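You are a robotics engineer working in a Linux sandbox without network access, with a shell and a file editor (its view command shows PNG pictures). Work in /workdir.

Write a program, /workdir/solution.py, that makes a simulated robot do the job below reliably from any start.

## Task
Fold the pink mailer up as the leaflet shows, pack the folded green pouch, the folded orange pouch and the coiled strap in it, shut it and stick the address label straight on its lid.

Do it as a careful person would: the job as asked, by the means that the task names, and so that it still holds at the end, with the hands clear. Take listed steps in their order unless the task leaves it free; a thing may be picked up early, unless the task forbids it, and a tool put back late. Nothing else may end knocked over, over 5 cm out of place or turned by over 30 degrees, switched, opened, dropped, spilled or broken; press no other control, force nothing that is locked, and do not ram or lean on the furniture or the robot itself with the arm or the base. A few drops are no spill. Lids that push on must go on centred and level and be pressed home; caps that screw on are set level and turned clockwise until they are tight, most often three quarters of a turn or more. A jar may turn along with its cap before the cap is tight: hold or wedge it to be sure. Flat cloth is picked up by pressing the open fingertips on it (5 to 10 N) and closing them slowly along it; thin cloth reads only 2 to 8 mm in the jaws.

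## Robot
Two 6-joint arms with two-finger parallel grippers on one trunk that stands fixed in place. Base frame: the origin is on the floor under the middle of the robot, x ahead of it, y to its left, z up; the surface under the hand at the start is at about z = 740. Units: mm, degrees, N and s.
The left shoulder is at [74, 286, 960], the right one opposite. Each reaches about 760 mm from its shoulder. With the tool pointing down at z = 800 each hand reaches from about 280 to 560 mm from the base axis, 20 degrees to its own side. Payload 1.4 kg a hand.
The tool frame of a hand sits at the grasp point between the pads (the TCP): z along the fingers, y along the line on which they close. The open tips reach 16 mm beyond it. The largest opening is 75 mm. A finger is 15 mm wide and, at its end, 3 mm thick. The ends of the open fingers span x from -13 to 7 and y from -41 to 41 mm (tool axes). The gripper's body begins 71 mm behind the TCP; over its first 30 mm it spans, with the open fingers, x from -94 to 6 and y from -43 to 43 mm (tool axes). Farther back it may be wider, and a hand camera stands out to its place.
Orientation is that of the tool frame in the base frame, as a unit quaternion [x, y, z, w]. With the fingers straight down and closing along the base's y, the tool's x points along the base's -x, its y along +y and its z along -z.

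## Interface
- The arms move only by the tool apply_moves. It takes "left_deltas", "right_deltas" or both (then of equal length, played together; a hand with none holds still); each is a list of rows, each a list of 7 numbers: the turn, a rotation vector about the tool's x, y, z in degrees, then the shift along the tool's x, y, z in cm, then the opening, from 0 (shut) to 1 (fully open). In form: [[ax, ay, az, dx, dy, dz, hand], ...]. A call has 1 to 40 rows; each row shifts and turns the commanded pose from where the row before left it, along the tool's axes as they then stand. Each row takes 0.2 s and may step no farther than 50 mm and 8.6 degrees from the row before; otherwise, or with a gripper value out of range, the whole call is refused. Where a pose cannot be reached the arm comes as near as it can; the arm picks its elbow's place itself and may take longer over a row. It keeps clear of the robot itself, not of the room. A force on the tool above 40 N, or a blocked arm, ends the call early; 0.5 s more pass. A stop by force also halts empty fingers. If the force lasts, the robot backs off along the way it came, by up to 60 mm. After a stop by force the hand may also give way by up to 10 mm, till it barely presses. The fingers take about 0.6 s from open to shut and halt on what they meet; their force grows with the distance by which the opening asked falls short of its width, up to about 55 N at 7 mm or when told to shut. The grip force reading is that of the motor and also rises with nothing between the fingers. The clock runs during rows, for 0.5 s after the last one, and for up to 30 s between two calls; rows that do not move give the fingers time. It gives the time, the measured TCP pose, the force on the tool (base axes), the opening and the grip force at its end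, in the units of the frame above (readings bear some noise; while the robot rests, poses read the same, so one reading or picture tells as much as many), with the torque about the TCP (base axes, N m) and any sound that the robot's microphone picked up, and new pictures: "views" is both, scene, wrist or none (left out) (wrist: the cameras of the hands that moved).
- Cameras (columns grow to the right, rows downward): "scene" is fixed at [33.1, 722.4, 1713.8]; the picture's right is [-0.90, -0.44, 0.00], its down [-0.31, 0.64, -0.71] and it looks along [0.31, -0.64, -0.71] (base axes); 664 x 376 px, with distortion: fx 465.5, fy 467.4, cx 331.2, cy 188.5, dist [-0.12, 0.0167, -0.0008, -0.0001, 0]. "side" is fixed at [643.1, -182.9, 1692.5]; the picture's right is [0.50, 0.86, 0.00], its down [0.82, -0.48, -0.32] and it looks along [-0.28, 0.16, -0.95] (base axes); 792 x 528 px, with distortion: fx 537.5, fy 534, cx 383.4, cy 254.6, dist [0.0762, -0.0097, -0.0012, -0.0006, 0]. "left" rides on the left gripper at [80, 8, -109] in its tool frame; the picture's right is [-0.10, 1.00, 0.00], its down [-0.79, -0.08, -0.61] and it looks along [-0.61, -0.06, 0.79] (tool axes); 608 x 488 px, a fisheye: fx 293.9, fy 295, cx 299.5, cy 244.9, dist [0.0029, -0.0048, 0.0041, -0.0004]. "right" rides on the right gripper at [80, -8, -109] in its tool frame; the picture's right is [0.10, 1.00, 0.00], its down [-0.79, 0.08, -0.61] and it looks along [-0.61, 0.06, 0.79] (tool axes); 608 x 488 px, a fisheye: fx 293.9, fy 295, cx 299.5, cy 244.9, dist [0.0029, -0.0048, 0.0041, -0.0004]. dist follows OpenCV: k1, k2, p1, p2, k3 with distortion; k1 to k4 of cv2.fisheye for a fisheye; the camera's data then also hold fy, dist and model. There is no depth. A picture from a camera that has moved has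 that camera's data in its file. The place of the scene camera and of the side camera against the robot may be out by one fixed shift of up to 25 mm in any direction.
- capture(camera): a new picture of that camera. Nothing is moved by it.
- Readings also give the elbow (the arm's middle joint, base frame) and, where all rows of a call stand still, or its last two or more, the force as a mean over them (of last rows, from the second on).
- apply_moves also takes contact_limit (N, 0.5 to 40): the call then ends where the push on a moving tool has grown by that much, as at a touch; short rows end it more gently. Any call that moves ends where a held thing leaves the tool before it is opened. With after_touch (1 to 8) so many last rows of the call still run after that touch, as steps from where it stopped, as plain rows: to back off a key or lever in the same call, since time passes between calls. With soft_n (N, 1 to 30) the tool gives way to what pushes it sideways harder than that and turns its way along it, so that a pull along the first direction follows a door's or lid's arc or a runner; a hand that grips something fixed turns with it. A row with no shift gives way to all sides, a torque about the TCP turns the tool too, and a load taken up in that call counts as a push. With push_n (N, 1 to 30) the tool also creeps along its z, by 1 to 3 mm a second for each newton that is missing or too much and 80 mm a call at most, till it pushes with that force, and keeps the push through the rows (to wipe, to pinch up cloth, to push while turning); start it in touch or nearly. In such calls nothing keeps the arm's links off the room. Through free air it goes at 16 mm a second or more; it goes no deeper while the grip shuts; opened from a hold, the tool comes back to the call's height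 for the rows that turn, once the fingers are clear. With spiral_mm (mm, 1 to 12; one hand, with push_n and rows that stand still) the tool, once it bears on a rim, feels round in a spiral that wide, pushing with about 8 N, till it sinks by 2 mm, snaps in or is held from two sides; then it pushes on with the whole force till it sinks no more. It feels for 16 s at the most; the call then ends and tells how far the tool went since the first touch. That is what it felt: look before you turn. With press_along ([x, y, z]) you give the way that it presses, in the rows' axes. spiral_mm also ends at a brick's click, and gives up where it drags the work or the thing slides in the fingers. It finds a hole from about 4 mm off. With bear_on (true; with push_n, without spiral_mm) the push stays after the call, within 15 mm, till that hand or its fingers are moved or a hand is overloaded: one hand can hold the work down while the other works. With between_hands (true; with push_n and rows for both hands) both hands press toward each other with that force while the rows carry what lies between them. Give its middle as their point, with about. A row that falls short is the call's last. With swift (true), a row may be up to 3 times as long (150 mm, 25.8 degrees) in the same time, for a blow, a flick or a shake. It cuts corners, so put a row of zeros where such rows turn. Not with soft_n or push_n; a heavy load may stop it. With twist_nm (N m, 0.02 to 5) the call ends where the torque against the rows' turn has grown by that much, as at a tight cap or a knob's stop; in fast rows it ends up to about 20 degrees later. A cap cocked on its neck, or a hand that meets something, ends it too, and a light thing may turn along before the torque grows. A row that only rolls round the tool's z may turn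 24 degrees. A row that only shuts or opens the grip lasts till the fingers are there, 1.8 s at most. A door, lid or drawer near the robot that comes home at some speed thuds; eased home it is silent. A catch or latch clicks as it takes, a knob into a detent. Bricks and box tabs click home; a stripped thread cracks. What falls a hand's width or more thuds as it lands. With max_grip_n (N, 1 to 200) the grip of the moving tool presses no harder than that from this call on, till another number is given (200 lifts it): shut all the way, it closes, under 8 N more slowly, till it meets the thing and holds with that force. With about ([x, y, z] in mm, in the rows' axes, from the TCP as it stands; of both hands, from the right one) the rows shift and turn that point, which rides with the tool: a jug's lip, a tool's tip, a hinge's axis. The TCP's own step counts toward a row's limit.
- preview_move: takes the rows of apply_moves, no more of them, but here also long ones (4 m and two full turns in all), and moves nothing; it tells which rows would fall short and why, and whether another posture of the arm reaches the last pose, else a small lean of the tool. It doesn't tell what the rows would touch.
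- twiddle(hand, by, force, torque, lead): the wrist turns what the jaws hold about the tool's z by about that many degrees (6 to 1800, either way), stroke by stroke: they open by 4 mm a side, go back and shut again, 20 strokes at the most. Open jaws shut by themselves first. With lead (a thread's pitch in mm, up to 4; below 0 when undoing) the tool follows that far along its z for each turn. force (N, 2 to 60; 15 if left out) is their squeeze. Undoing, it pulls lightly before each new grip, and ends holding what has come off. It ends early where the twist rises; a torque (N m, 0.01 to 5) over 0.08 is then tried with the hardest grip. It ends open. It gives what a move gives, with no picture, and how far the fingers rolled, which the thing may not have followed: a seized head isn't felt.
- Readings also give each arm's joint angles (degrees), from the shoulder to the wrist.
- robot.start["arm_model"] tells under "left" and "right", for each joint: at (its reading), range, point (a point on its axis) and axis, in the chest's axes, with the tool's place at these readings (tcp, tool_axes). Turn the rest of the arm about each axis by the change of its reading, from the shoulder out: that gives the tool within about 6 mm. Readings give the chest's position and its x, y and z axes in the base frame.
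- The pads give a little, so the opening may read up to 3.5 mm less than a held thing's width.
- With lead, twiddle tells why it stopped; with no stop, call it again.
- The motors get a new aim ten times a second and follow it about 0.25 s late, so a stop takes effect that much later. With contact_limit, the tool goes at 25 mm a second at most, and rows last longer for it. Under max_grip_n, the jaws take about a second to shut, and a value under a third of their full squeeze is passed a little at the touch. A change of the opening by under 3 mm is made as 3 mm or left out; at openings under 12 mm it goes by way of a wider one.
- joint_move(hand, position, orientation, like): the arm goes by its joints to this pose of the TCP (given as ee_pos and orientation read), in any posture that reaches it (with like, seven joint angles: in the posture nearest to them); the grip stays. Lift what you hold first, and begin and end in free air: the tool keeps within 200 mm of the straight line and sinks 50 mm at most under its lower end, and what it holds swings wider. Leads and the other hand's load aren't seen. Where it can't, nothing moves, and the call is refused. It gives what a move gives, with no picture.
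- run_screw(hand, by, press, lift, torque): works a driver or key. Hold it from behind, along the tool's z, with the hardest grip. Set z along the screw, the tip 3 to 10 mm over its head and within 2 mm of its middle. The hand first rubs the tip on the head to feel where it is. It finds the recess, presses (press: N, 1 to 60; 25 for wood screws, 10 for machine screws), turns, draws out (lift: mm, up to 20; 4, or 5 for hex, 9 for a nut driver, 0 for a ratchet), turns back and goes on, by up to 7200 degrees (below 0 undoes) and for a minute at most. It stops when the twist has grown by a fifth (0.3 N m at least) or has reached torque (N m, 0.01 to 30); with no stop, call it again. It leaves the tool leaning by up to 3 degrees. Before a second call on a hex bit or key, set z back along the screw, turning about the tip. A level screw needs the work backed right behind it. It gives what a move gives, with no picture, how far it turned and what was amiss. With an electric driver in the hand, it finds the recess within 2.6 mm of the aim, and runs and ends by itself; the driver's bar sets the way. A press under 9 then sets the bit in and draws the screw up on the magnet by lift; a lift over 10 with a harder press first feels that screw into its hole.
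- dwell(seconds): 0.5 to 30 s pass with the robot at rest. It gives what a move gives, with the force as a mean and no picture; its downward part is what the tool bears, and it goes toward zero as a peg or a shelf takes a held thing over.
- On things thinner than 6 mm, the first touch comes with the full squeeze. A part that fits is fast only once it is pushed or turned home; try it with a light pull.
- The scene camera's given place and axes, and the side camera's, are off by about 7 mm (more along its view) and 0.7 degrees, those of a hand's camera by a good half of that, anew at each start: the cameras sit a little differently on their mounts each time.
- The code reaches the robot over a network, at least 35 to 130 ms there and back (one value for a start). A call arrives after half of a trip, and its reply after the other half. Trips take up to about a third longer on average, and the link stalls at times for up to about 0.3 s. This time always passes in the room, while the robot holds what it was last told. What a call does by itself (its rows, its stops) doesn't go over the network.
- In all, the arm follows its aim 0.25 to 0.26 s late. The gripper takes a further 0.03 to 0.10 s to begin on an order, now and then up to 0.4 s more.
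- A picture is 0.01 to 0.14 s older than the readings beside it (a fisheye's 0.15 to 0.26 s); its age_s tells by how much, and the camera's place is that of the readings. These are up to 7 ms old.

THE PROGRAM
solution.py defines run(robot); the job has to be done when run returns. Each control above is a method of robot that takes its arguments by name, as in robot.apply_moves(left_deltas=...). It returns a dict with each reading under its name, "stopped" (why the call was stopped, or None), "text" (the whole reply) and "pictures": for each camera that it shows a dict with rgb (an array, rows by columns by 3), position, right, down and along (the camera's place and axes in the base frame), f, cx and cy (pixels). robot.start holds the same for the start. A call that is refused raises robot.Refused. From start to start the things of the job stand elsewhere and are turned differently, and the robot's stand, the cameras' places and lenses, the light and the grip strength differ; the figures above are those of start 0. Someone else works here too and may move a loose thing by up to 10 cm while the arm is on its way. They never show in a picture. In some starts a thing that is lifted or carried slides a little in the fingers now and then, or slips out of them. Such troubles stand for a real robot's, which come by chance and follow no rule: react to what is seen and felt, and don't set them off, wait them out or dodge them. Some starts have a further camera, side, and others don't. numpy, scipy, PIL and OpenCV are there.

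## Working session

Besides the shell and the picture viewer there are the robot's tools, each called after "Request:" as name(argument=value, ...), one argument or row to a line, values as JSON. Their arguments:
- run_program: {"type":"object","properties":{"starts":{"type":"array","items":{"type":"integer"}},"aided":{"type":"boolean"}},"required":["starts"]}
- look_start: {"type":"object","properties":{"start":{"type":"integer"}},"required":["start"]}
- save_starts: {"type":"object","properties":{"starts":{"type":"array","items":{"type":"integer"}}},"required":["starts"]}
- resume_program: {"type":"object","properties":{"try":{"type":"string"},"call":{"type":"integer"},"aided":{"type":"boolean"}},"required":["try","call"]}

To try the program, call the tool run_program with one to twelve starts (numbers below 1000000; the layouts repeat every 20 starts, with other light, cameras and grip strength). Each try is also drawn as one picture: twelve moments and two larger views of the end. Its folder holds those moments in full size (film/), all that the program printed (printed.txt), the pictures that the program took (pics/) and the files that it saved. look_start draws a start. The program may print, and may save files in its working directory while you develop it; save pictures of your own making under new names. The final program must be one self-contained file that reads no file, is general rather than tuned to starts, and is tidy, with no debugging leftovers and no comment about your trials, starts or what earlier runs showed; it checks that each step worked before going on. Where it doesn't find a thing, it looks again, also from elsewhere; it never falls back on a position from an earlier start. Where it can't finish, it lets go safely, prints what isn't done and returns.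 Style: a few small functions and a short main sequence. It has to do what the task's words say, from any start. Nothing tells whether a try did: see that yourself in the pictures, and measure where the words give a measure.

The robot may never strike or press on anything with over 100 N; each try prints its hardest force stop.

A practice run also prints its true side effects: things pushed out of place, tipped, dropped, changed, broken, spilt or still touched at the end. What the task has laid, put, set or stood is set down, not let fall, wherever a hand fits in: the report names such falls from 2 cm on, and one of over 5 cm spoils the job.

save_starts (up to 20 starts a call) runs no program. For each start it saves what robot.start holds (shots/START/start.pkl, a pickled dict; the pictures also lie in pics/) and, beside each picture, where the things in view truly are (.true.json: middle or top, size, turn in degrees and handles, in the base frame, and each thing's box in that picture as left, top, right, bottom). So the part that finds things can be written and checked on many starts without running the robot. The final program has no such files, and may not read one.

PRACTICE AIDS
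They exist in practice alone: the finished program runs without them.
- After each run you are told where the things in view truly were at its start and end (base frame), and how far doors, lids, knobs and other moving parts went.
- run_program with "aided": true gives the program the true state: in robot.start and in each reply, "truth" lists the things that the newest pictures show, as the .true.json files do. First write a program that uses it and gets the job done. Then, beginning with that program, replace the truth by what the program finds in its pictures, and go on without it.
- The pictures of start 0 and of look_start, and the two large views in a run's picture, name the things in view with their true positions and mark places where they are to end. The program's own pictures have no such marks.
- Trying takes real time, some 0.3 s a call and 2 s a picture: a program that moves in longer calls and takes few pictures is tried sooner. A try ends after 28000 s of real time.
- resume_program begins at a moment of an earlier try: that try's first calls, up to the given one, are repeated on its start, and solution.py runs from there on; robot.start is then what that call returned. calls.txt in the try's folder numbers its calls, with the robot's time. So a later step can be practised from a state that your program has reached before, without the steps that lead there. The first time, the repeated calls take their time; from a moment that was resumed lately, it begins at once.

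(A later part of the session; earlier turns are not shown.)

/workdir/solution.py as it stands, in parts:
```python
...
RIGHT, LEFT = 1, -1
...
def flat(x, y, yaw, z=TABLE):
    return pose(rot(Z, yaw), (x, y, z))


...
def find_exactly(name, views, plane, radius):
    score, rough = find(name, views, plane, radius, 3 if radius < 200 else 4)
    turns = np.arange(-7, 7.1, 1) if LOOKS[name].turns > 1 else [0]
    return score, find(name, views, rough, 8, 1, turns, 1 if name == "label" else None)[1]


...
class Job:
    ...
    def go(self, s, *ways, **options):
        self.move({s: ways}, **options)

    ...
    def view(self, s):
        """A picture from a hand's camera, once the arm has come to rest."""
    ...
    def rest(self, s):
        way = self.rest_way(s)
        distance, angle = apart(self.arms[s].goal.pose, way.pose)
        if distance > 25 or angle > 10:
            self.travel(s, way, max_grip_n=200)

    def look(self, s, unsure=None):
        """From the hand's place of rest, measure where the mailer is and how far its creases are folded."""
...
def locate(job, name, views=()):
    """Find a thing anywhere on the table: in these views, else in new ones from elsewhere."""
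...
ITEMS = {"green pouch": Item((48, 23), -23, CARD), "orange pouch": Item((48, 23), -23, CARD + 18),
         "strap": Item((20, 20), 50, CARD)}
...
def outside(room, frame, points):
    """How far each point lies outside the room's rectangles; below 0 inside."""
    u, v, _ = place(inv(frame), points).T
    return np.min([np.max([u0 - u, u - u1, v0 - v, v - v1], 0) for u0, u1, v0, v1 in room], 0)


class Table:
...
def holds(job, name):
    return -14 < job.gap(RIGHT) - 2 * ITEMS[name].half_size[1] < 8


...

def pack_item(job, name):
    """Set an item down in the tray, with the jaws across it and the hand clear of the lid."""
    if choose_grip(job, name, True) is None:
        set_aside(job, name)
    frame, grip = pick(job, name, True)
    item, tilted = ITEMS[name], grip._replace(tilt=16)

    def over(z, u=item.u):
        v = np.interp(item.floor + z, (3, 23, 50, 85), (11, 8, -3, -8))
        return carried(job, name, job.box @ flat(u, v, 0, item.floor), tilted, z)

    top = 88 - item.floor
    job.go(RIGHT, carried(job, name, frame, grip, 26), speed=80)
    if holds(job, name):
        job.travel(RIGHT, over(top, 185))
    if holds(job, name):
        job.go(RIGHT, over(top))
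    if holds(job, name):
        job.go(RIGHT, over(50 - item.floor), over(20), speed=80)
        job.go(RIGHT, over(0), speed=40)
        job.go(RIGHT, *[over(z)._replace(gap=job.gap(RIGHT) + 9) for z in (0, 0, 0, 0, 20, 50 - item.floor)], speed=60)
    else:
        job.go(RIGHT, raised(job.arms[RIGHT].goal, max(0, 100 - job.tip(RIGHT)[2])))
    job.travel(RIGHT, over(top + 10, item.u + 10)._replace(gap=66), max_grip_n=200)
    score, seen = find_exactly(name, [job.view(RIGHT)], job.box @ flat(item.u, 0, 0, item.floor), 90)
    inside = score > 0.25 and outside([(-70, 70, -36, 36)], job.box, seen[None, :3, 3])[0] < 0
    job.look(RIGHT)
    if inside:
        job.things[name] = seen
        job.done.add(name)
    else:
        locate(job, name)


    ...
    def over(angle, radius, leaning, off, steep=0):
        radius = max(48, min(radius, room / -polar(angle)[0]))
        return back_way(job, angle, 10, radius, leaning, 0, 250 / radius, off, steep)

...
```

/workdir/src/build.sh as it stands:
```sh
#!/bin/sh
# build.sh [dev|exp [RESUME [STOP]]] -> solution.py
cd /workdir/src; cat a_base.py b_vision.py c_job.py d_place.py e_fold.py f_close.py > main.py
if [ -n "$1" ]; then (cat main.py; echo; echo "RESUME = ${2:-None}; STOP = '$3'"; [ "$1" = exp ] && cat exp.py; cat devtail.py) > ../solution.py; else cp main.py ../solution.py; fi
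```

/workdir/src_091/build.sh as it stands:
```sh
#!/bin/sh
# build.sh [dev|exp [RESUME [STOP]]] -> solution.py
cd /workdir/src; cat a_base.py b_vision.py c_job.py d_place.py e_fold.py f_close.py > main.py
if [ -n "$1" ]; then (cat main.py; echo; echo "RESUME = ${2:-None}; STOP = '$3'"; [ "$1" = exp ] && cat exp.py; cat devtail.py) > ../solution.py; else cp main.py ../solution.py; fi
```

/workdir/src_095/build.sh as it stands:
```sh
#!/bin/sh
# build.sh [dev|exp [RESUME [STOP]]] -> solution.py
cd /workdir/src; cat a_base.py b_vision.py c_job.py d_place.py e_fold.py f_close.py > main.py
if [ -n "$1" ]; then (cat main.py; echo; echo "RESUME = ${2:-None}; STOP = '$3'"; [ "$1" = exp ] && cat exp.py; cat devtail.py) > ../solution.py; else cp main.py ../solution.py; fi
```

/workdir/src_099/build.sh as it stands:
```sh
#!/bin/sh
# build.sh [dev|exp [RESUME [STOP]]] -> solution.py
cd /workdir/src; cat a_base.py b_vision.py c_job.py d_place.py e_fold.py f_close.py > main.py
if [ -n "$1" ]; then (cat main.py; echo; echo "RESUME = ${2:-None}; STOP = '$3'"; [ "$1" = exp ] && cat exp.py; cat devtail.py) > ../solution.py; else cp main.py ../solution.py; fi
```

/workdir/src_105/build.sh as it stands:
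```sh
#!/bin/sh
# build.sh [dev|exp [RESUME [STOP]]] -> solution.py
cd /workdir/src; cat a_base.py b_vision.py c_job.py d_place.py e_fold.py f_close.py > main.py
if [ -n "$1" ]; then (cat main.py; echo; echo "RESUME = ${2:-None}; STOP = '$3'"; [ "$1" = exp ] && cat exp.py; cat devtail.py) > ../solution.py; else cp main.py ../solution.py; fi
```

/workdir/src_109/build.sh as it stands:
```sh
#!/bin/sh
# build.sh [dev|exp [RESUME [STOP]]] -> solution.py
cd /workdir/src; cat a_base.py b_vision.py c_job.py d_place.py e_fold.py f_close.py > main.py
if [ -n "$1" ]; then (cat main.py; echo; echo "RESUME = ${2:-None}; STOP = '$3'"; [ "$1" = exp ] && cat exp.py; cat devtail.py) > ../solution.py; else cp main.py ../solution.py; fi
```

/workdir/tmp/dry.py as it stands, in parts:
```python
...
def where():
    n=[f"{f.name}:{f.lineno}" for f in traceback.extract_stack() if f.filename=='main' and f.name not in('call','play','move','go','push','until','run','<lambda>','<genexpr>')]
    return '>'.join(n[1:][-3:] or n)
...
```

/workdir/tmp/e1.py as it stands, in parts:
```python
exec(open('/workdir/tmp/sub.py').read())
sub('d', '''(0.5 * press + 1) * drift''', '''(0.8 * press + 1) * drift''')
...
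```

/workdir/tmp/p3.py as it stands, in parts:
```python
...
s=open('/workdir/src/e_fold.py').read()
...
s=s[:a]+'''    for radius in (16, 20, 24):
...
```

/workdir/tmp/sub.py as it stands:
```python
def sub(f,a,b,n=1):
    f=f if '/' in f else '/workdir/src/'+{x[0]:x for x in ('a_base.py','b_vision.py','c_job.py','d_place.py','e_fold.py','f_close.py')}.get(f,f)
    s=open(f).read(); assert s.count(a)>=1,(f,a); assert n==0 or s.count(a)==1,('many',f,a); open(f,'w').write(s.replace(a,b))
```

View /workdir/tmp/o.png

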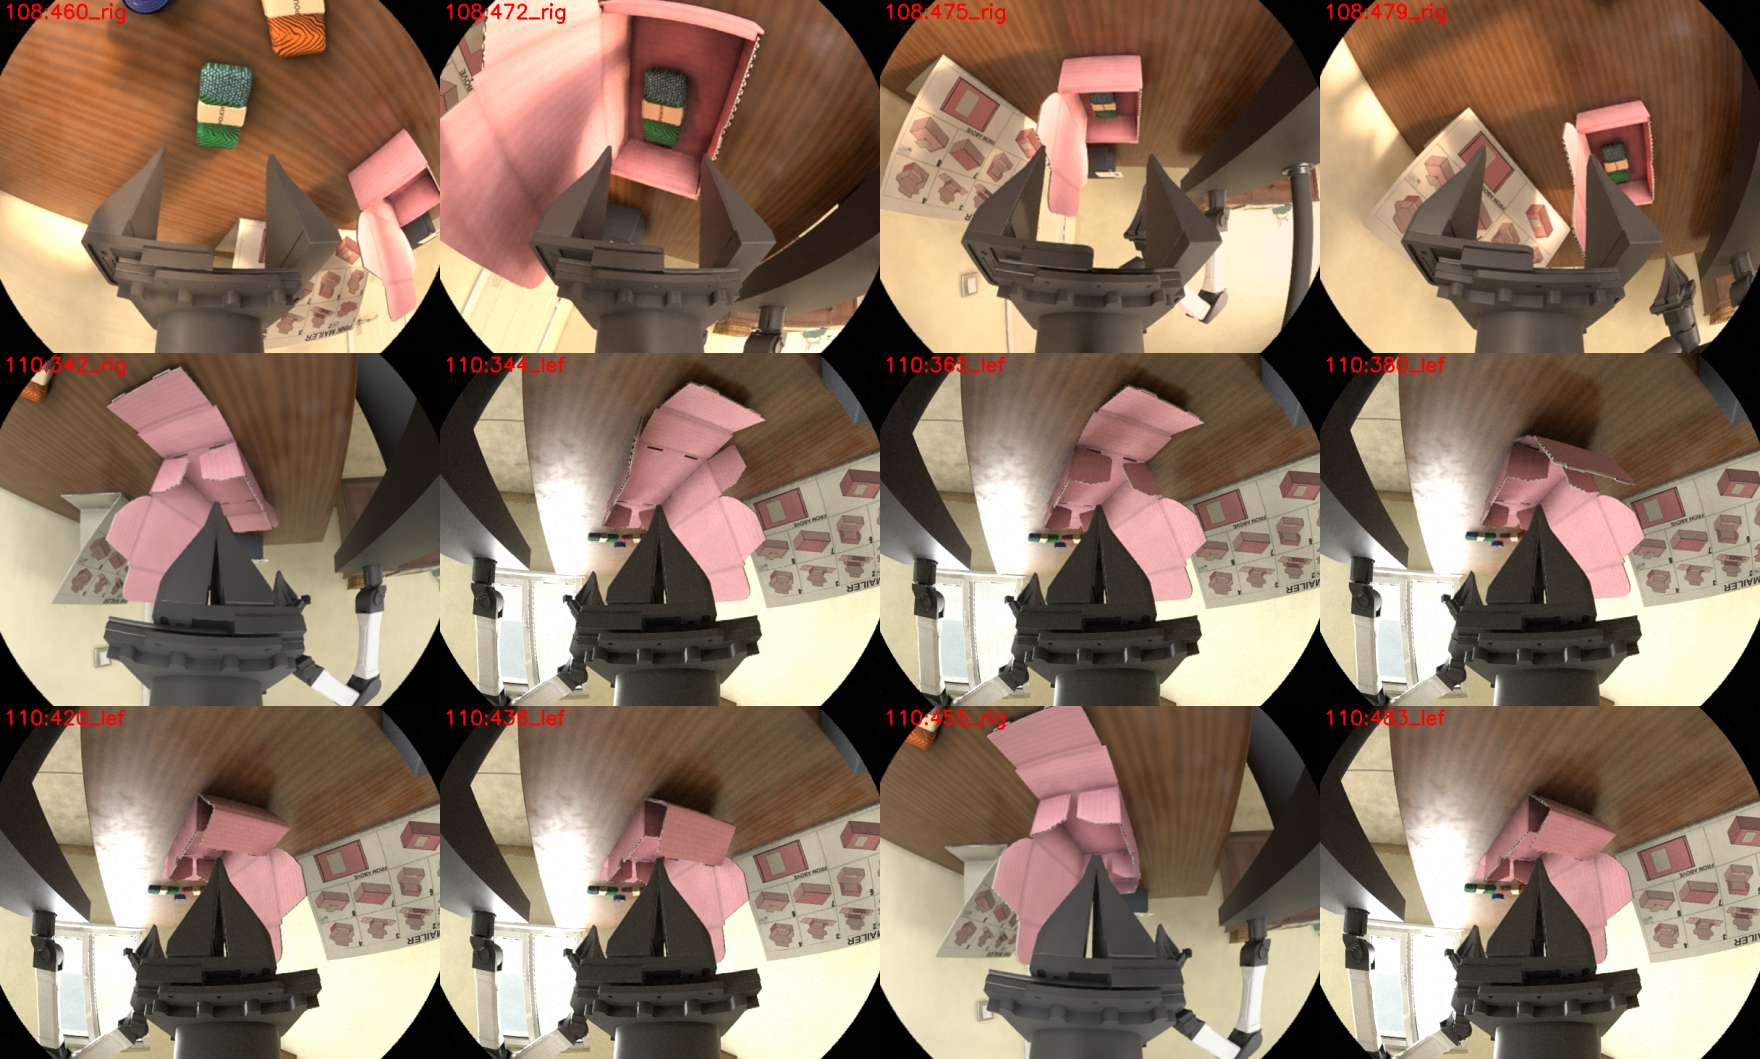

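```bash
cd /workdir; python - <<'EOF'
exec(open('/workdir/tmp/sub.py').read())
sub('d','''        job.go(RIGHT, over(top))
    if holds(job, name):
        job.go(RIGHT, over(50 - item.floor), over(20), speed=80)
        job.go(RIGHT, over(0), speed=40)
''','''        job.go(RIGHT, over(top))
    set_down = holds(job, name)
    if set_down:
        job.go(RIGHT, over(50 - item.floor), over(20), speed=80)
        job.go(RIGHT, over(0), speed=40)
''')
sub('d','''    score, seen = find_exactly(name, [job.view(RIGHT)], job.box @ flat(item.u, 0, 0, item.floor), 90)
    inside = score > 0.25 and outside([(-70, 70, -36, 36)], job.box, seen[None, :3, 3])[0] < 0
    job.look(RIGHT)
    if inside:
        job.things[name] = seen
        job.done.add(name)
    else:
        locate(job, name)
''','''    check_packed(job, name, set_down)
''')
sub('d','''def pack_item(job, name):''','''def check_packed(job, name, set_down):
    """Look for an item in the tray, then all over the table. The tray's glow can hide its colours, so one
    that was felt in the fingers all the way into the tray and is nowhere else counts as packed."""
    def in_tray(where):
        return outside([(-70, 70, -36, 36)], job.box, where[None, :3, 3])[0] < 0

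    aimed = job.box @ flat(ITEMS[name].u, 0, 0, ITEMS[name].floor)
    score, seen = find_exactly(name, [job.view(RIGHT)], aimed, 90)
    job.look(RIGHT)
    if score < 0.25 or not in_tray(seen):
        try:
            locate(job, name)
            seen = job.things[name]
        except Trouble:
            if not set_down:
                raise
            seen = aimed
        job.rest(RIGHT)
    if in_tray(seen):
        job.things[name] = seen
        job.done.add(name)


def pack_item(job, name):''')
EOF
sh src/build.sh; python -c "
import importlib.util as u; s=u.spec_from_file_location('s','solution.py'); m=u.module_from_spec(s); s.loader.exec_module(m); import numpy as np
print(m.outside([(-70, 70, -36, 36)], np.eye(4), np.eye(4)[None,:3,3]), m.ITEMS)"; sed -n '/^def check_packed/,/^# ---/p' solution.py; cp -r src src_110
```

```text
[-36.] {'green pouch': Item(half_size=(48, 23), u=-23, floor=2.7), 'orange pouch': Item(half_size=(48, 23), u=-23, floor=20.7), 'strap': Item(half_size=(20, 20), u=50, floor=2.7)}
def check_packed(job, name, set_down):
    """Look for an item in the tray, then all over the table. The tray's glow can hide its colours, so one
    that was felt in the fingers all the way into the tray and is nowhere else counts as packed."""
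    def in_tray(where):
        return outside([(-70, 70, -36, 36)], job.box, where[None, :3, 3])[0] < 0

    aimed = job.box @ flat(ITEMS[name].u, 0, 0, ITEMS[name].floor)
    score, seen = find_exactly(name, [job.view(RIGHT)], aimed, 90)
    job.look(RIGHT)
    if score < 0.25 or not in_tray(seen):
        try:
            locate(job, name)
            seen = job.things[name]
        except Trouble:
            if not set_down:
                raise
            seen = aimed
        job.rest(RIGHT)
    if in_tray(seen):
        job.things[name] = seen
        job.done.add(name)


def pack_item(job, name):
    """Set an item down in the tray, with the jaws across it and the hand clear of the lid."""
    if choose_grip(job, name, True) is None:
        set_aside(job, name)
    frame, grip = pick(job, name, True)
    item, tilted = ITEMS[name], grip._replace(tilt=16)

    def over(z, u=item.u):
        v = np.interp(item.floor + z, (3, 23, 50, 85), (11, 8, -3, -8))
        return carried(job, name, job.box @ flat(u, v, 0, item.floor), tilted, z)

    top = 88 - item.floor
    job.go(RIGHT, carried(job, name, frame, grip, 26), speed=80)
    if holds(job, name):
        job.travel(RIGHT, over(top, 185))
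    if holds(job, name):
        job.go(RIGHT, over(top))
    set_down = holds(job, name)
    if set_down:
        job.go(RIGHT, over(50 - item.floor), over(20), speed=80)
        job.go(RIGHT, over(0), speed=40)
        job.go(RIGHT, *[over(z)._replace(gap=job.gap(RIGHT) + 9) for z in (0, 0, 0, 0, 20, 50 - item.floor)], speed=60)
    else:
        job.go(RIGHT, raised(job.arms[RIGHT].goal, max(0, 100 - job.tip(RIGHT)[2])))
    job.travel(RIGHT, over(top + 10, item.u + 10)._replace(gap=66), max_grip_n=200)
    check_packed(job, name, set_down)


# ---------------------------------------------------------------- holding the card
```

Request:
run_program(
  starts=[112,113,114,115,116,117,118,119,128,130],
  aided=false,
)

```text
start 112: the program ran to its end; ended at 1007 s after 569 calls; force stops 0; side effects: none; picture: runs/110_start112/film.png
truly, at the start (base frame, mm): pink mailer middle [342.0, 41.0, 741.0], turned -82.0 degrees; folded green pouch middle [376.0, -414.0, 749.0], turned 169.0 degrees; pink mailer inside top [346.0, 41.0, 743.0], turned -82.0 degrees; folded orange pouch middle [498.0, -323.0, 749.0], turned 3.0 degrees; coiled strap middle [363.0, -241.0, 749.0], turned -155.0 degrees; address label middle [516.0, 321.0, 815.0], turned -85.0 degrees; pink mailer front wall middle [256.0, 29.0, 741.0], turned to -0.0 degrees (shut 90.0, open 0.0); pink mailer left front ear middle [242.0, 146.0, 741.0], turned to -0.0 degrees (shut 90.0, open 0.0); pink mailer right front ear middle [273.0, -87.0, 741.0], turned to -0.0 degrees (shut 90.0, open 0.0); pink mailer left outer wall middle [326.0, 166.0, 741.0], turned to -0.0 degrees (shut 90.0, open 0.0); pink mailer right outer wall middle [359.0, -85.0, 741.0], turned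 to -0.0 degrees (shut 90.0, open 0.0); pink mailer back wall middle [429.0, 52.0, 741.0], turned to -0.0 degrees (shut 90.0, open 0.0); pink mailer left wall top middle [321.0, 200.0, 741.0], turned to 0.0 degrees (shut 90.0, open 0.0); pink mailer right wall top middle [364.0, -118.0, 741.0], turned to 0.0 degrees (shut 90.0, open 0.0); pink mailer right inner wall middle [368.0, -151.0, 741.0], turned to 0.0 degrees (shut 90.0, open 0.0); pink mailer left back ear middle [412.0, 169.0, 741.0], turned to 0.0 degrees (shut 90.0, open 0.0)
truly, at the end (base frame, mm): pink mailer middle [418.0, -36.0, 741.0], turned -89.0 degrees; folded green pouch middle [431.0, -18.0, 752.0], turned -88.0 degrees; pink mailer inside top [422.0, -36.0, 743.0], turned -89.0 degrees; folded orange pouch middle [431.0, -16.0, 770.0], turned 92.0 degrees; coiled strap middle [436.0, -94.0, 752.0], turned 10.0 degrees; address label middle [418.0, -57.0, 802.0], turned -89.0 degrees; pink mailer right wall top middle [419.0, -129.0, 803.0], turned to 87.8 degrees (shut 90.0, open 0.0); pink mailer left wall top middle [417.0, 57.0, 803.0], turned to 84.9 degrees (shut 90.0, open 0.0); pink mailer right outer wall middle [419.0, -132.0, 772.0], turned to 89.6 degrees (shut 90.0, open 0.0); pink mailer left outer wall middle [417.0, 60.0, 772.0], turned to 89.6 degrees (shut 90.0, open 0.0); pink mailer left front ear middle [385.0, 56.0, 771.0], turned to 89.5 degrees (shut 90.0, open 0.0); pink mailer right front ear middle [387.0, -129.0, 771.0], turned to 89.5 degrees (shut 90.0, open 0.0); pink mailer left lid wing middle [418.0, 48.0, 778.0], turned to 91.1 degrees (shut 90.0, open 0.0); pink mailer right lid wing middle [419.0, -119.0, 778.0], turned to 94.5 degrees (shut 90.0,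 open 0.0); pink mailer left inner wall middle [417.0, 53.0, 773.0], turned to 94.4 degrees (shut 90.0, open 0.0); pink mailer right inner wall middle [419.0, -125.0, 773.0], turned to 91.5 degrees (shut 90.0, open 0.0)
truly, parts that move: pink mailer front wall turns from 90 (shut) to 0 (open) degrees: -0 at the start, -0 to 146.3 on the way, 89.3 at the end; pink mailer left front ear turns from 90 (shut) to 0 (open) degrees: -0 at the start, -27.6 to 153.1 on the way, 89.5 at the end; pink mailer right front ear turns from 90 (shut) to 0 (open) degrees: -0 at the start, -27.6 to 154.1 on the way, 89.5 at the end; pink mailer left outer wall turns from 90 (shut) to 0 (open) degrees: -0 at the start, -0.1 to 90.5 on the way, 89.6 at the end; pink mailer right outer wall turns from 90 (shut) to 0 (open) degrees: -0 at the start, -0.1 to 90.5 on the way, 89.6 at the end; pink mailer back wall turns from 90 (shut) to 0 (open) degrees: -0 at the start, -0 to 157.4 on the way, 91.1 at the end; pink mailer left wall top turns from 90 (shut) to 0 (open) degrees: 0 at the start, 0 to 98.6 on the way, 84.9 at the end; pink mailer right wall top turns from 90 (shut) to 0 (open) degrees: 0 at the start, 0 to 99.2 on the way, 87.8 at the end
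The mailer is folded, packed, shut and labelled.

start 113: the program ran to its end; ended at 1078 s after 633 calls; force stops 1, the hardest at 40 N; side effects: none; picture: runs/110_start113/film.png
truly, at the start (base frame, mm): pink mailer middle [328.0, 44.0, 741.0], turned -49.0 degrees; folded green pouch middle [425.0, -292.0, 749.0], turned -15.0 degrees; pink mailer inside top [331.0, 46.0, 743.0], turned -49.0 degrees; folded orange pouch middle [245.0, -319.0, 749.0], turned 27.0 degrees; coiled strap middle [283.0, -223.0, 749.0], turned -165.0 degrees; address label middle [467.0, 376.0, 815.0], turned -89.0 degrees; pink mailer front wall middle [262.0, -13.0, 741.0], turned to 0.0 degrees (shut 90.0, open 0.0); pink mailer left outer wall middle [245.0, 139.0, 741.0], turned to -0.0 degrees (shut 90.0, open 0.0); pink mailer left front ear middle [186.0, 76.0, 741.0], turned to -0.0 degrees (shut 90.0, open 0.0); pink mailer right front ear middle [340.0, -101.0, 741.0], turned to -0.0 degrees (shut 90.0, open 0.0); pink mailer left wall top middle [222.0, 165.0, 741.0], turned to 0.0 degrees (shut 90.0, open 0.0); pink mailer back wall middle [393.0, 101.0, 741.0], turned to -0.0 degrees (shut 90.0, open 0.0); pink mailer left back ear middle [315.0, 188.0, 741.0], turned to 0.0 degrees (shut 90.0, open 0.0); pink mailer left inner wall middle [200.0, 190.0, 741.0], turned to 0.0 degrees (shut 90.0, open 0.0); pink mailer right inner wall middle [455.0, -102.0, 741.0], turned to 0.0 degrees (shut 90.0, open 0.0); pink mailer right wall top middle [433.0, -77.0, 741.0], turned to 0.0 degrees (shut 90.0, open 0.0)
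truly, at the end (base frame, mm): pink mailer middle [423.0, -1.0, 741.0], turned -93.0 degrees; folded green pouch middle [436.0, 20.0, 752.0], turned 87.0 degrees; pink mailer inside top [427.0, -1.0, 743.0], turned -93.0 degrees; folded orange pouch middle [431.0, 22.0, 770.0], turned 87.0 degrees; coiled strap middle [431.0, -52.0, 752.0], turned 42.0 degrees; address label middle [417.0, -18.0, 802.0], turned -92.0 degrees; pink mailer right wall top middle [418.0, -93.0, 803.0], turned to 89.5 degrees (shut 90.0, open 0.0); pink mailer left wall top middle [429.0, 92.0, 803.0], turned to 86.1 degrees (shut 90.0, open 0.0); pink mailer right outer wall middle [418.0, -97.0, 772.0], turned to 89.5 degrees (shut 90.0, open 0.0); pink mailer right lid wing middle [419.0, -84.0, 778.0], turned to 94.0 degrees (shut 90.0, open 0.0); pink mailer right front ear middle [386.0, -91.0, 771.0], turned to 89.5 degrees (shut 90.0, open 0.0); pink mailer right inner wall middle [418.0, -90.0, 773.0], turned to 89.8 degrees (shut 90.0, open 0.0); pink mailer left front ear middle [397.0, 93.0, 771.0], turned to 89.5 degrees (shut 90.0, open 0.0); pink mailer left outer wall middle [429.0, 95.0, 772.0], turned to 89.6 degrees (shut 90.0, open 0.0); pink mailer left lid wing middle [429.0, 82.0, 778.0], turned to 93.9 degrees (shut 90.0, open 0.0); pink mailer right back ear middle [449.0, -95.0, 770.0], turned to 89.5 degrees (shut 90.0, open 0.0)
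truly, parts that move: pink mailer front wall turns from 90 (shut) to 0 (open) degrees: 0 at the start, 0 to 147.1 on the way, 89.2 at the end; pink mailer left outer wall turns from 90 (shut) to 0 (open) degrees: -0 at the start, -0.1 to 90.5 on the way, 89.6 at the end; pink mailer left front ear turns from 90 (shut) to 0 (open) degrees: -0 at the start, -27.9 to 160.9 on the way, 89.5 at the end; pink mailer right front ear turns from 90 (shut) to 0 (open) degrees: -0 at the start, -27.9 to 154.3 on the way, 89.5 at the end; pink mailer left wall top turns from 90 (shut) to 0 (open) degrees: 0 at the start, -0.3 to 98.9 on the way, 86.1 at the end; pink mailer back wall turns from 90 (shut) to 0 (open) degrees: -0 at the start, -0 to 147.5 on the way, 91.2 at the end; pink mailer left back ear turns from 90 (shut) to 0 (open) degrees: 0 at the start, -27.2 to 151.7 on the way, 89.5 at the end; pink mailer left inner wall turns from 90 (shut) to 0 (open) degrees: 0 at the start, 0 to 109.6 on the way, 93.2 at the end
roll a side over: stopped in row 4 (left hand): the force on the tool passed its limit at 40 N (the readings are from after the stop); the commanded pose is now the measured one
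The mailer is folded, packed, shut and labelled.

start 114: the program ran to its end; ended at 1042 s after 612 calls; force stops 0; side effects: none; picture: runs/110_start114/film.png
truly, at the start (base frame, mm): pink mailer middle [431.0, 176.0, 741.0], turned -72.0 degrees; folded green pouch middle [508.0, -114.0, 749.0], turned 164.0 degrees; pink mailer inside top [435.0, 177.0, 743.0], turned -72.0 degrees; folded orange pouch middle [662.0, -55.0, 749.0], turned 115.0 degrees; coiled strap middle [310.0, -196.0, 749.0], turned 137.0 degrees; address label middle [676.0, 427.0, 815.0], turned -87.0 degrees; pink mailer right front ear middle [385.0, 38.0, 741.0], turned to -0.0 degrees (shut 90.0, open 0.0); pink mailer front wall middle [348.0, 150.0, 741.0], turned to 0.0 degrees (shut 90.0, open 0.0); pink mailer right inner wall middle [490.0, -8.0, 741.0], turned to 0.0 degrees (shut 90.0, open 0.0); pink mailer left front ear middle [314.0, 262.0, 741.0], turned to -0.0 degrees (shut 90.0, open 0.0); pink mailer right wall top middle [479.0, 23.0, 741.0], turned to 0.0 degrees (shut 90.0, open 0.0); pink mailer right outer wall middle [469.0, 56.0, 741.0], turned to -0.0 degrees (shut 90.0, open 0.0); pink mailer left outer wall middle [392.0, 297.0, 741.0], turned to -0.0 degrees (shut 90.0, open 0.0); pink mailer left wall top middle [382.0, 329.0, 741.0], turned to 0.0 degrees (shut 90.0, open 0.0); pink mailer left inner wall middle [372.0, 361.0, 741.0], turned to 0.0 degrees (shut 90.0, open 0.0); pink mailer back wall middle [514.0, 203.0, 741.0], turned to -0.0 degrees (shut 90.0, open 0.0)
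truly, at the end (base frame, mm): pink mailer middle [432.0, -7.0, 741.0], turned -99.0 degrees; folded green pouch middle [446.0, 11.0, 752.0], turned -98.0 degrees; pink mailer inside top [436.0, -7.0, 743.0], turned -99.0 degrees; folded orange pouch middle [442.0, 15.0, 770.0], turned -99.0 degrees; coiled strap middle [436.0, -60.0, 752.0], turned -42.0 degrees; address label middle [431.0, -29.0, 802.0], turned -99.0 degrees; pink mailer right wall top middle [418.0, -98.0, 803.0], turned to 82.9 degrees (shut 90.0, open 0.0); pink mailer left wall top middle [446.0, 85.0, 802.0], turned to 90.5 degrees (shut 90.0, open 0.0); pink mailer left front ear middle [415.0, 90.0, 771.0], turned to 89.5 degrees (shut 90.0, open 0.0); pink mailer right outer wall middle [417.0, -102.0, 772.0], turned to 89.6 degrees (shut 90.0, open 0.0); pink mailer right lid wing middle [420.0, -88.0, 778.0], turned to 94.8 degrees (shut 90.0, open 0.0); pink mailer right inner wall middle [418.0, -94.0, 773.0], turned to 96.4 degrees (shut 90.0, open 0.0); pink mailer left outer wall middle [447.0, 88.0, 772.0], turned to 89.5 degrees (shut 90.0, open 0.0); pink mailer right front ear middle [386.0, -93.0, 771.0], turned to 89.5 degrees (shut 90.0, open 0.0); pink mailer left lid wing middle [445.0, 74.0, 778.0], turned to 97.7 degrees (shut 90.0, open 0.0); pink mailer right back ear middle [448.0, -103.0, 770.0], turned to 89.5 degrees (shut 90.0, open 0.0)
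truly, parts that move: pink mailer right front ear turns from 90 (shut) to 0 (open) degrees: -0 at the start, -27.1 to 154.3 on the way, 89.5 at the end; pink mailer front wall turns from 90 (shut) to 0 (open) degrees: 0 at the start, 0 to 146.2 on the way, 89.2 at the end; pink mailer right inner wall turns from 90 (shut) to 0 (open) degrees: 0 at the start, 0 to 107.5 on the way, 96.4 at the end; pink mailer left front ear turns from 90 (shut) to 0 (open) degrees: -0 at the start, -27.1 to 155 on the way, 89.5 at the end; pink mailer right wall top turns from 90 (shut) to 0 (open) degrees: 0 at the start, 0 to 98.9 on the way, 82.9 at the end; pink mailer right outer wall turns from 90 (shut) to 0 (open) degrees: -0 at the start, -0.1 to 90.5 on the way, 89.6 at the end; pink mailer left outer wall turns from 90 (shut) to 0 (open) degrees: -0 at the start, -0.1 to 90.5 on the way, 89.5 at the end; pink mailer left wall top turns from 90 (shut) to 0 (open) degrees: 0 at the start, 0 to 99.2 on the way, 90.5 at the end
The mailer is folded, packed, shut and labelled.

start 115: the program ran to its end; ended at 1020 s after 581 calls; force stops 0; side effects: none; picture: runs/110_start115/film.png
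truly, at the start (base frame, mm): pink mailer middle [380.0, 85.0, 741.0], turned -78.0 degrees; folded green pouch middle [600.0, -187.0, 749.0], turned 40.0 degrees; pink mailer inside top [384.0, 86.0, 743.0], turned -78.0 degrees; folded orange pouch middle [467.0, -198.0, 749.0], turned -178.0 degrees; coiled strap middle [599.0, -76.0, 749.0], turned 105.0 degrees; address label middle [617.0, 423.0, 815.0], turned -97.0 degrees; pink mailer left outer wall middle [353.0, 208.0, 741.0], turned to -0.0 degrees (shut 90.0, open 0.0); pink mailer left wall top middle [346.0, 241.0, 741.0], turned to 0.0 degrees (shut 90.0, open 0.0); pink mailer left front ear middle [271.0, 181.0, 741.0], turned to -0.0 degrees (shut 90.0, open 0.0); pink mailer left back ear middle [439.0, 218.0, 741.0], turned to 0.0 degrees (shut 90.0, open 0.0); pink mailer left inner wall middle [339.0, 274.0, 741.0], turned to 0.0 degrees (shut 90.0, open 0.0); pink mailer front wall middle [295.0, 66.0, 741.0], turned to 0.0 degrees (shut 90.0, open 0.0); pink mailer back wall middle [465.0, 104.0, 741.0], turned to -0.0 degrees (shut 90.0, open 0.0); pink mailer left lid wing middle [526.0, 226.0, 741.0], turned to 0.0 degrees (shut 90.0, open 0.0); pink mailer lid middle [549.0, 122.0, 741.0], turned to -0.0 degrees (shut 90.0, open 0.0); pink mailer right outer wall middle [407.0, -39.0, 741.0], turned to -0.0 degrees (shut 90.0, open 0.0)
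truly, at the end (base frame, mm): pink mailer middle [388.0, -5.0, 741.0], turned -98.0 degrees; folded green pouch middle [400.0, 13.0, 752.0], turned 82.0 degrees; pink mailer inside top [392.0, -5.0, 743.0], turned -98.0 degrees; folded orange pouch middle [397.0, 16.0, 770.0], turned -97.0 degrees; coiled strap middle [389.0, -60.0, 752.0], turned -114.0 degrees; address label middle [390.0, -26.0, 803.0], turned -99.0 degrees; pink mailer right wall top middle [375.0, -96.0, 803.0], turned to 86.3 degrees (shut 90.0, open 0.0); pink mailer left wall top middle [401.0, 87.0, 803.0], turned to 85.8 degrees (shut 90.0, open 0.0); pink mailer right outer wall middle [375.0, -100.0, 772.0], turned to 89.6 degrees (shut 90.0, open 0.0); pink mailer left front ear middle [370.0, 92.0, 771.0], turned to 89.5 degrees (shut 90.0, open 0.0); pink mailer right lid wing middle [378.0, -86.0, 778.0], turned to 95.5 degrees (shut 90.0, open 0.0); pink mailer right inner wall middle [376.0, -93.0, 773.0], turned to 93.0 degrees (shut 90.0, open 0.0); pink mailer left outer wall middle [402.0, 90.0, 772.0], turned to 89.6 degrees (shut 90.0, open 0.0); pink mailer left lid wing middle [401.0, 77.0, 778.0], turned to 95.9 degrees (shut 90.0, open 0.0); pink mailer right front ear middle [344.0, -92.0, 771.0], turned to 89.5 degrees (shut 90.0, open 0.0); pink mailer left inner wall middle [401.0, 83.0, 773.0], turned to 93.5 degrees (shut 90.0, open 0.0)
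truly, parts that move: pink mailer left outer wall turns from 90 (shut) to 0 (open) degrees: -0 at the start, -0.1 to 90.4 on the way, 89.6 at the end; pink mailer left wall top turns from 90 (shut) to 0 (open) degrees: 0 at the start, 0 to 98.9 on the way, 85.8 at the end; pink mailer left front ear turns from 90 (shut) to 0 (open) degrees: -0 at the start, -27.9 to 159.1 on the way, 89.5 at the end; pink mailer left back ear turns from 90 (shut) to 0 (open) degrees: 0 at the start, -36.5 to 148.5 on the way, 89.5 at the end; pink mailer left inner wall turns from 90 (shut) to 0 (open) degrees: 0 at the start, 0 to 110.5 on the way, 93.5 at the end; pink mailer front wall turns from 90 (shut) to 0 (open) degrees: 0 at the start, 0 to 146.9 on the way, 89.3 at the end; pink mailer back wall turns from 90 (shut) to 0 (open) degrees: -0 at the start, -0 to 150.3 on the way, 91.1 at the end; pink mailer left lid wing turns from 90 (shut) to 0 (open) degrees: 0 at the start, 0 to 172 on the way, 95.9 at the end
The mailer is folded, packed, shut and labelled.

start 116: the program ran to its end; ended at 1049 s after 620 calls; force stops 0; side effects: none; picture: runs/110_start116/film.png
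truly, at the start (base frame, mm): pink mailer middle [354.0, 82.0, 741.0], turned -103.0 degrees; folded green pouch middle [510.0, -167.0, 749.0], turned -38.0 degrees; pink mailer inside top [358.0, 81.0, 743.0], turned -103.0 degrees; folded orange pouch middle [474.0, -340.0, 749.0], turned 120.0 degrees; coiled strap middle [265.0, -231.0, 749.0], turned 19.0 degrees; address label middle [471.0, 352.0, 815.0], turned -121.0 degrees; pink mailer front wall middle [270.0, 102.0, 741.0], turned to 0.0 degrees (shut 90.0, open 0.0); pink mailer back wall middle [439.0, 63.0, 741.0], turned to -0.0 degrees (shut 90.0, open 0.0); pink mailer left front ear middle [297.0, 216.0, 741.0], turned to -0.0 degrees (shut 90.0, open 0.0); pink mailer left outer wall middle [383.0, 205.0, 741.0], turned to -0.0 degrees (shut 90.0, open 0.0); pink mailer right front ear middle [244.0, -13.0, 741.0], turned to -0.0 degrees (shut 90.0, open 0.0); pink mailer right outer wall middle [326.0, -41.0, 741.0], turned to -0.0 degrees (shut 90.0, open 0.0); pink mailer left wall top middle [390.0, 238.0, 741.0], turned to 0.0 degrees (shut 90.0, open 0.0); pink mailer left back ear middle [464.0, 177.0, 741.0], turned to 0.0 degrees (shut 90.0, open 0.0); pink mailer right wall top middle [318.0, -74.0, 741.0], turned to 0.0 degrees (shut 90.0, open 0.0); pink mailer right back ear middle [411.0, -51.0, 741.0], turned to 0.0 degrees (shut 90.0, open 0.0)
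truly, at the end (base frame, mm): pink mailer middle [433.0, -51.0, 741.0], turned -110.0 degrees; folded green pouch middle [448.0, -33.0, 752.0], turned 72.0 degrees; pink mailer inside top [437.0, -52.0, 743.0], turned -110.0 degrees; folded orange pouch middle [446.0, -28.0, 770.0], turned -110.0 degrees; coiled strap middle [424.0, -102.0, 752.0], turned -110.0 degrees; address label middle [422.0, -75.0, 802.0], turned -111.0 degrees; pink mailer right wall top middle [402.0, -138.0, 803.0], turned to 88.8 degrees (shut 90.0, open 0.0); pink mailer left wall top middle [464.0, 36.0, 803.0], turned to 88.9 degrees (shut 90.0, open 0.0); pink mailer right outer wall middle [401.0, -141.0, 772.0], turned to 89.5 degrees (shut 90.0, open 0.0); pink mailer right back ear middle [431.0, -149.0, 770.0], turned to 89.5 degrees (shut 90.0, open 0.0); pink mailer right lid wing middle [406.0, -129.0, 778.0], turned to 94.0 degrees (shut 90.0, open 0.0); pink mailer left front ear middle [434.0, 47.0, 771.0], turned to 89.5 degrees (shut 90.0, open 0.0); pink mailer right inner wall middle [403.0, -135.0, 773.0], turned to 90.5 degrees (shut 90.0, open 0.0); pink mailer right front ear middle [372.0, -128.0, 771.0], turned to 89.5 degrees (shut 90.0, open 0.0); pink mailer left outer wall middle [465.0, 40.0, 772.0], turned to 89.5 degrees (shut 90.0, open 0.0); pink mailer left lid wing middle [461.0, 27.0, 778.0], turned to 94.8 degrees (shut 90.0, open 0.0)
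truly, parts that move: pink mailer front wall turns from 90 (shut) to 0 (open) degrees: 0 at the start, 0 to 148.2 on the way, 89.2 at the end; pink mailer back wall turns from 90 (shut) to 0 (open) degrees: -0 at the start, -0 to 149.5 on the way, 91.2 at the end; pink mailer left front ear turns from 90 (shut) to 0 (open) degrees: -0 at the start, -32.4 to 152.4 on the way, 89.5 at the end; pink mailer left outer wall turns from 90 (shut) to 0 (open) degrees: -0 at the start, -0.1 to 91 on the way, 89.5 at the end; pink mailer right front ear turns from 90 (shut) to 0 (open) degrees: -0 at the start, -32.4 to 158.8 on the way, 89.5 at the end; pink mailer right outer wall turns from 90 (shut) to 0 (open) degrees: -0 at the start, -0.1 to 90.5 on the way, 89.5 at the end; pink mailer left wall top turns from 90 (shut) to 0 (open) degrees: 0 at the start, -0.1 to 98.2 on the way, 88.9 at the end; pink mailer left back ear turns from 90 (shut) to 0 (open) degrees: 0 at the start, -33.4 to 146.8 on the way, 89.5 at the end
The mailer is folded, packed, shut and labelled.

start 117: the program ran to its end; ended at 989 s after 576 calls; force stops 0; side effects: none; picture: runs/110_start117/film.png
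truly, at the start (base frame, mm): pink mailer middle [432.0, 53.0, 741.0], turned -83.0 degrees; folded green pouch middle [533.0, -237.0, 749.0], turned -147.0 degrees; pink mailer inside top [436.0, 53.0, 743.0], turned -83.0 degrees; folded orange pouch middle [525.0, -388.0, 749.0], turned -115.0 degrees; coiled strap middle [322.0, -145.0, 749.0], turned -45.0 degrees; address label middle [642.0, 353.0, 815.0], turned -117.0 degrees; pink mailer right front ear middle [361.0, -74.0, 741.0], turned to -0.0 degrees (shut 90.0, open 0.0); pink mailer right wall top middle [451.0, -106.0, 741.0], turned to 0.0 degrees (shut 90.0, open 0.0); pink mailer right outer wall middle [447.0, -73.0, 741.0], turned to -0.0 degrees (shut 90.0, open 0.0); pink mailer right inner wall middle [455.0, -139.0, 741.0], turned to 0.0 degrees (shut 90.0, open 0.0); pink mailer left front ear middle [332.0, 159.0, 741.0], turned to -0.0 degrees (shut 90.0, open 0.0); pink mailer front wall middle [346.0, 42.0, 741.0], turned to 0.0 degrees (shut 90.0, open 0.0); pink mailer left outer wall middle [416.0, 178.0, 741.0], turned to -0.0 degrees (shut 90.0, open 0.0); pink mailer left wall top middle [412.0, 212.0, 741.0], turned to 0.0 degrees (shut 90.0, open 0.0); pink mailer right back ear middle [531.0, -53.0, 741.0], turned to 0.0 degrees (shut 90.0, open 0.0); pink mailer left inner wall middle [408.0, 245.0, 741.0], turned to 0.0 degrees (shut 90.0, open 0.0)
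truly, at the end (base frame, mm): pink mailer middle [412.0, -17.0, 741.0], turned -99.0 degrees; folded green pouch middle [422.0, 6.0, 752.0], turned -96.0 degrees; pink mailer inside top [416.0, -18.0, 743.0], turned -99.0 degrees; folded orange pouch middle [418.0, 0.0, 770.0], turned 82.0 degrees; coiled strap middle [407.0, -70.0, 752.0], turned 139.0 degrees; address label middle [408.0, -35.0, 802.0], turned -98.0 degrees; pink mailer right wall top middle [398.0, -109.0, 803.0], turned to 84.6 degrees (shut 90.0, open 0.0); pink mailer left wall top middle [426.0, 74.0, 803.0], turned to 81.7 degrees (shut 90.0, open 0.0); pink mailer right outer wall middle [398.0, -112.0, 772.0], turned to 89.6 degrees (shut 90.0, open 0.0); pink mailer left front ear middle [394.0, 79.0, 771.0], turned to 89.5 degrees (shut 90.0, open 0.0); pink mailer right lid wing middle [400.0, -100.0, 778.0], turned to 91.6 degrees (shut 90.0, open 0.0); pink mailer right inner wall middle [399.0, -105.0, 773.0], turned to 94.7 degrees (shut 90.0, open 0.0); pink mailer left outer wall middle [426.0, 78.0, 772.0], turned to 89.6 degrees (shut 90.0, open 0.0); pink mailer right front ear middle [367.0, -104.0, 771.0], turned to 89.5 degrees (shut 90.0, open 0.0); pink mailer left lid wing middle [425.0, 65.0, 778.0], turned to 93.0 degrees (shut 90.0, open 0.0); pink mailer left inner wall middle [425.0, 71.0, 773.0], turned to 97.6 degrees (shut 90.0, open 0.0)
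truly, parts that move: pink mailer right front ear turns from 90 (shut) to 0 (open) degrees: -0 at the start, -24.3 to 152 on the way, 89.5 at the end; pink mailer right wall top turns from 90 (shut) to 0 (open) degrees: 0 at the start, 0 to 98.6 on the way, 84.6 at the end; pink mailer right outer wall turns from 90 (shut) to 0 (open) degrees: -0 at the start, -0.1 to 90.5 on the way, 89.6 at the end; pink mailer right inner wall turns from 90 (shut) to 0 (open) degrees: 0 at the start, 0 to 105.6 on the way, 94.7 at the end; pink mailer left front ear turns from 90 (shut) to 0 (open) degrees: -0 at the start, -24.3 to 153.2 on the way, 89.5 at the end; pink mailer front wall turns from 90 (shut) to 0 (open) degrees: 0 at the start, 0 to 145.2 on the way, 89.2 at the end; pink mailer left outer wall turns from 90 (shut) to 0 (open) degrees: -0 at the start, -0.1 to 90.5 on the way, 89.6 at the end; pink mailer left wall top turns from 90 (shut) to 0 (open) degrees: 0 at the start, 0 to 98.8 on the way, 81.7 at the end
The mailer is folded, packed, shut and labelled.

start 118: the program ran to its end; ended at 1220 s after 697 calls; force stops 2, the hardest at 40 N; side effects: none; picture: runs/110_start118/film.png
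truly, at the start (base frame, mm): pink mailer middle [214.0, 204.0, 741.0], turned -100.0 degrees; folded green pouch middle [400.0, -126.0, 749.0], turned 40.0 degrees; pink mailer inside top [218.0, 203.0, 743.0], turned -100.0 degrees; folded orange pouch middle [253.0, -200.0, 749.0], turned 75.0 degrees; coiled strap middle [281.0, -27.0, 749.0], turned 30.0 degrees; address label middle [400.0, 443.0, 815.0], turned -69.0 degrees; pink mailer left back ear middle [319.0, 305.0, 741.0], turned to 0.0 degrees (shut 90.0, open 0.0); pink mailer left outer wall middle [236.0, 329.0, 741.0], turned to -0.0 degrees (shut 90.0, open 0.0); pink mailer left wall top middle [242.0, 362.0, 741.0], turned to 0.0 degrees (shut 90.0, open 0.0); pink mailer left inner wall middle [248.0, 395.0, 741.0], turned to 0.0 degrees (shut 90.0, open 0.0); pink mailer right inner wall middle [181.0, 13.0, 741.0], turned to 0.0 degrees (shut 90.0, open 0.0); pink mailer right back ear middle [278.0, 74.0, 741.0], turned to 0.0 degrees (shut 90.0, open 0.0); pink mailer right wall top middle [187.0, 46.0, 741.0], turned to 0.0 degrees (shut 90.0, open 0.0); pink mailer left lid wing middle [403.0, 279.0, 741.0], turned to 0.0 degrees (shut 90.0, open 0.0); pink mailer right outer wall middle [192.0, 80.0, 741.0], turned to -0.0 degrees (shut 90.0, open 0.0); pink mailer right lid wing middle [366.0, 69.0, 741.0], turned to 0.0 degrees (shut 90.0, open 0.0)
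truly, at the end (base frame, mm): pink mailer middle [404.0, 14.0, 741.0], turned -93.0 degrees; folded green pouch middle [416.0, 36.0, 752.0], turned 89.0 degrees; pink mailer inside top [408.0, 14.0, 743.0], turned -93.0 degrees; folded orange pouch middle [411.0, 38.0, 770.0], turned 89.0 degrees; coiled strap middle [414.0, -39.0, 752.0], turned 116.0 degrees; address label middle [397.0, -7.0, 802.0], turned -93.0 degrees; pink mailer right wall top middle [399.0, -78.0, 803.0], turned to 89.8 degrees (shut 90.0, open 0.0); pink mailer left wall top middle [408.0, 107.0, 803.0], turned to 86.0 degrees (shut 90.0, open 0.0); pink mailer right outer wall middle [399.0, -81.0, 772.0], turned to 89.5 degrees (shut 90.0, open 0.0); pink mailer left front ear middle [376.0, 108.0, 771.0], turned to 89.5 degrees (shut 90.0, open 0.0); pink mailer right lid wing middle [401.0, -68.0, 778.0], turned to 95.6 degrees (shut 90.0, open 0.0); pink mailer left outer wall middle [408.0, 110.0, 772.0], turned to 89.6 degrees (shut 90.0, open 0.0); pink mailer right inner wall middle [400.0, -74.0, 773.0], turned to 89.5 degrees (shut 90.0, open 0.0); pink mailer left lid wing middle [408.0, 97.0, 778.0], turned to 95.8 degrees (shut 90.0, open 0.0); pink mailer left inner wall middle [408.0, 103.0, 773.0], turned to 93.3 degrees (shut 90.0, open 0.0); pink mailer right back ear middle [430.0, -80.0, 770.0], turned to 89.5 degrees (shut 90.0, open 0.0)
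truly, parts that move: pink mailer left back ear turns from 90 (shut) to 0 (open) degrees: 0 at the start, -56.3 to 149.8 on the way, 89.5 at the end; pink mailer left outer wall turns from 90 (shut) to 0 (open) degrees: -0 at the start, -0.1 to 90.4 on the way, 89.6 at the end; pink mailer left wall top turns from 90 (shut) to 0 (open) degrees: 0 at the start, 0 to 98.5 on the way, 86 at the end; pink mailer left inner wall turns from 90 (shut) to 0 (open) degrees: 0 at the start, 0 to 109.8 on the way, 93.3 at the end; pink mailer right inner wall turns from 90 (shut) to 0 (open) degrees: 0 at the start, 0 to 111 on the way, 89.5 at the end; pink mailer right back ear turns from 90 (shut) to 0 (open) degrees: 0 at the start, -56.3 to 157.2 on the way, 89.5 at the end; pink mailer right wall top turns from 90 (shut) to 0 (open) degrees: 0 at the start, 0 to 99.5 on the way, 89.8 at the end; pink mailer left lid wing turns from 90 (shut) to 0 (open) degrees: 0 at the start, 0 to 170 on the way, 95.8 at the end
slide the blank: stopped in row 9 (left hand): the force on the tool passed its limit at 40 N (the readings are from after the stop); the commanded pose is now the measured one
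roll a side over: stopped in row 4 (left hand): the force on the tool passed its limit at 40 N (the readings are from after the stop); the commanded pose is now the measured one
The mailer is folded, packed, shut and labelled.

start 119: the program ran to its end; ended at 1029 s after 607 calls; force stops 0; side effects: none; picture: runs/110_start119/film.png
truly, at the start (base frame, mm): pink mailer middle [395.0, 160.0, 741.0], turned -99.0 degrees; folded green pouch middle [588.0, -133.0, 749.0], turned -104.0 degrees; pink mailer inside top [399.0, 159.0, 743.0], turned -99.0 degrees; folded orange pouch middle [592.0, -265.0, 749.0], turned 10.0 degrees; coiled strap middle [493.0, -86.0, 749.0], turned 62.0 degrees; address label middle [516.0, 347.0, 815.0], turned -54.0 degrees; pink mailer right front ear middle [291.0, 58.0, 741.0], turned to -0.0 degrees (shut 90.0, open 0.0); pink mailer front wall middle [309.0, 174.0, 741.0], turned to 0.0 degrees (shut 90.0, open 0.0); pink mailer right outer wall middle [374.0, 35.0, 741.0], turned to -0.0 degrees (shut 90.0, open 0.0); pink mailer right wall top middle [369.0, 2.0, 741.0], turned to 0.0 degrees (shut 90.0, open 0.0); pink mailer right inner wall middle [364.0, -31.0, 741.0], turned to 0.0 degrees (shut 90.0, open 0.0); pink mailer left front ear middle [329.0, 289.0, 741.0], turned to -0.0 degrees (shut 90.0, open 0.0); pink mailer right back ear middle [460.0, 30.0, 741.0], turned to 0.0 degrees (shut 90.0, open 0.0); pink mailer back wall middle [481.0, 146.0, 741.0], turned to -0.0 degrees (shut 90.0, open 0.0); pink mailer left outer wall middle [415.0, 285.0, 741.0], turned to -0.0 degrees (shut 90.0, open 0.0); pink mailer left wall top middle [420.0, 318.0, 741.0], turned to 0.0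 degrees (shut 90.0, open 0.0)
truly, at the end (base frame, mm): pink mailer middle [423.0, -18.0, 741.0], turned -92.0 degrees; folded green pouch middle [433.0, 7.0, 752.0], turned -93.0 degrees; pink mailer inside top [427.0, -18.0, 743.0], turned -92.0 degrees; folded orange pouch middle [431.0, 5.0, 770.0], turned 86.0 degrees; coiled strap middle [429.0, -69.0, 752.0], turned -152.0 degrees; address label middle [418.0, -39.0, 802.0], turned -92.0 degrees; pink mailer right wall top middle [420.0, -110.0, 803.0], turned to 86.0 degrees (shut 90.0, open 0.0); pink mailer left wall top middle [426.0, 75.0, 803.0], turned to 81.8 degrees (shut 90.0, open 0.0); pink mailer right outer wall middle [420.0, -114.0, 772.0], turned to 89.6 degrees (shut 90.0, open 0.0); pink mailer left front ear middle [394.0, 76.0, 771.0], turned to 89.5 degrees (shut 90.0, open 0.0); pink mailer left outer wall middle [426.0, 78.0, 772.0], turned to 89.6 degrees (shut 90.0, open 0.0); pink mailer right lid wing middle [421.0, -100.0, 778.0], turned to 95.0 degrees (shut 90.0, open 0.0); pink mailer right front ear middle [388.0, -109.0, 771.0], turned to 89.5 degrees (shut 90.0, open 0.0); pink mailer right inner wall middle [420.0, -106.0, 773.0], turned to 93.3 degrees (shut 90.0, open 0.0); pink mailer left inner wall middle [426.0, 71.0, 773.0], turned to 97.5 degrees (shut 90.0, open 0.0); pink mailer left lid wing middle [426.0, 64.0, 778.0], turned to 97.6 degrees (shut 90.0, open 0.0)
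truly, parts that move: pink mailer right front ear turns from 90 (shut) to 0 (open) degrees: -0 at the start, -42.6 to 156.9 on the way, 89.5 at the end; pink mailer front wall turns from 90 (shut) to 0 (open) degrees: 0 at the start, 0 to 150.5 on the way, 89.2 at the end; pink mailer right outer wall turns from 90 (shut) to 0 (open) degrees: -0 at the start, -0.1 to 90.4 on the way, 89.6 at the end; pink mailer right wall top turns from 90 (shut) to 0 (open) degrees: 0 at the start, 0 to 99.3 on the way, 86 at the end; pink mailer right inner wall turns from 90 (shut) to 0 (open) degrees: 0 at the start, 0 to 110.6 on the way, 93.3 at the end; pink mailer left front ear turns from 90 (shut) to 0 (open) degrees: -0 at the start, -42.6 to 155.9 on the way, 89.5 at the end; pink mailer right back ear turns from 90 (shut) to 0 (open) degrees: 0 at the start, -44.7 to 150.7 on the way, 89.5 at the end; pink mailer back wall turns from 90 (shut) to 0 (open) degrees: -0 at the start, -0 to 152.3 on the way, 91.2 at the end
The mailer is folded, packed, shut and labelled.

start 128: the program ran to its end; ended at 1009 s after 604 calls; force stops 0; side effects: none; picture: runs/110_start128/film.png
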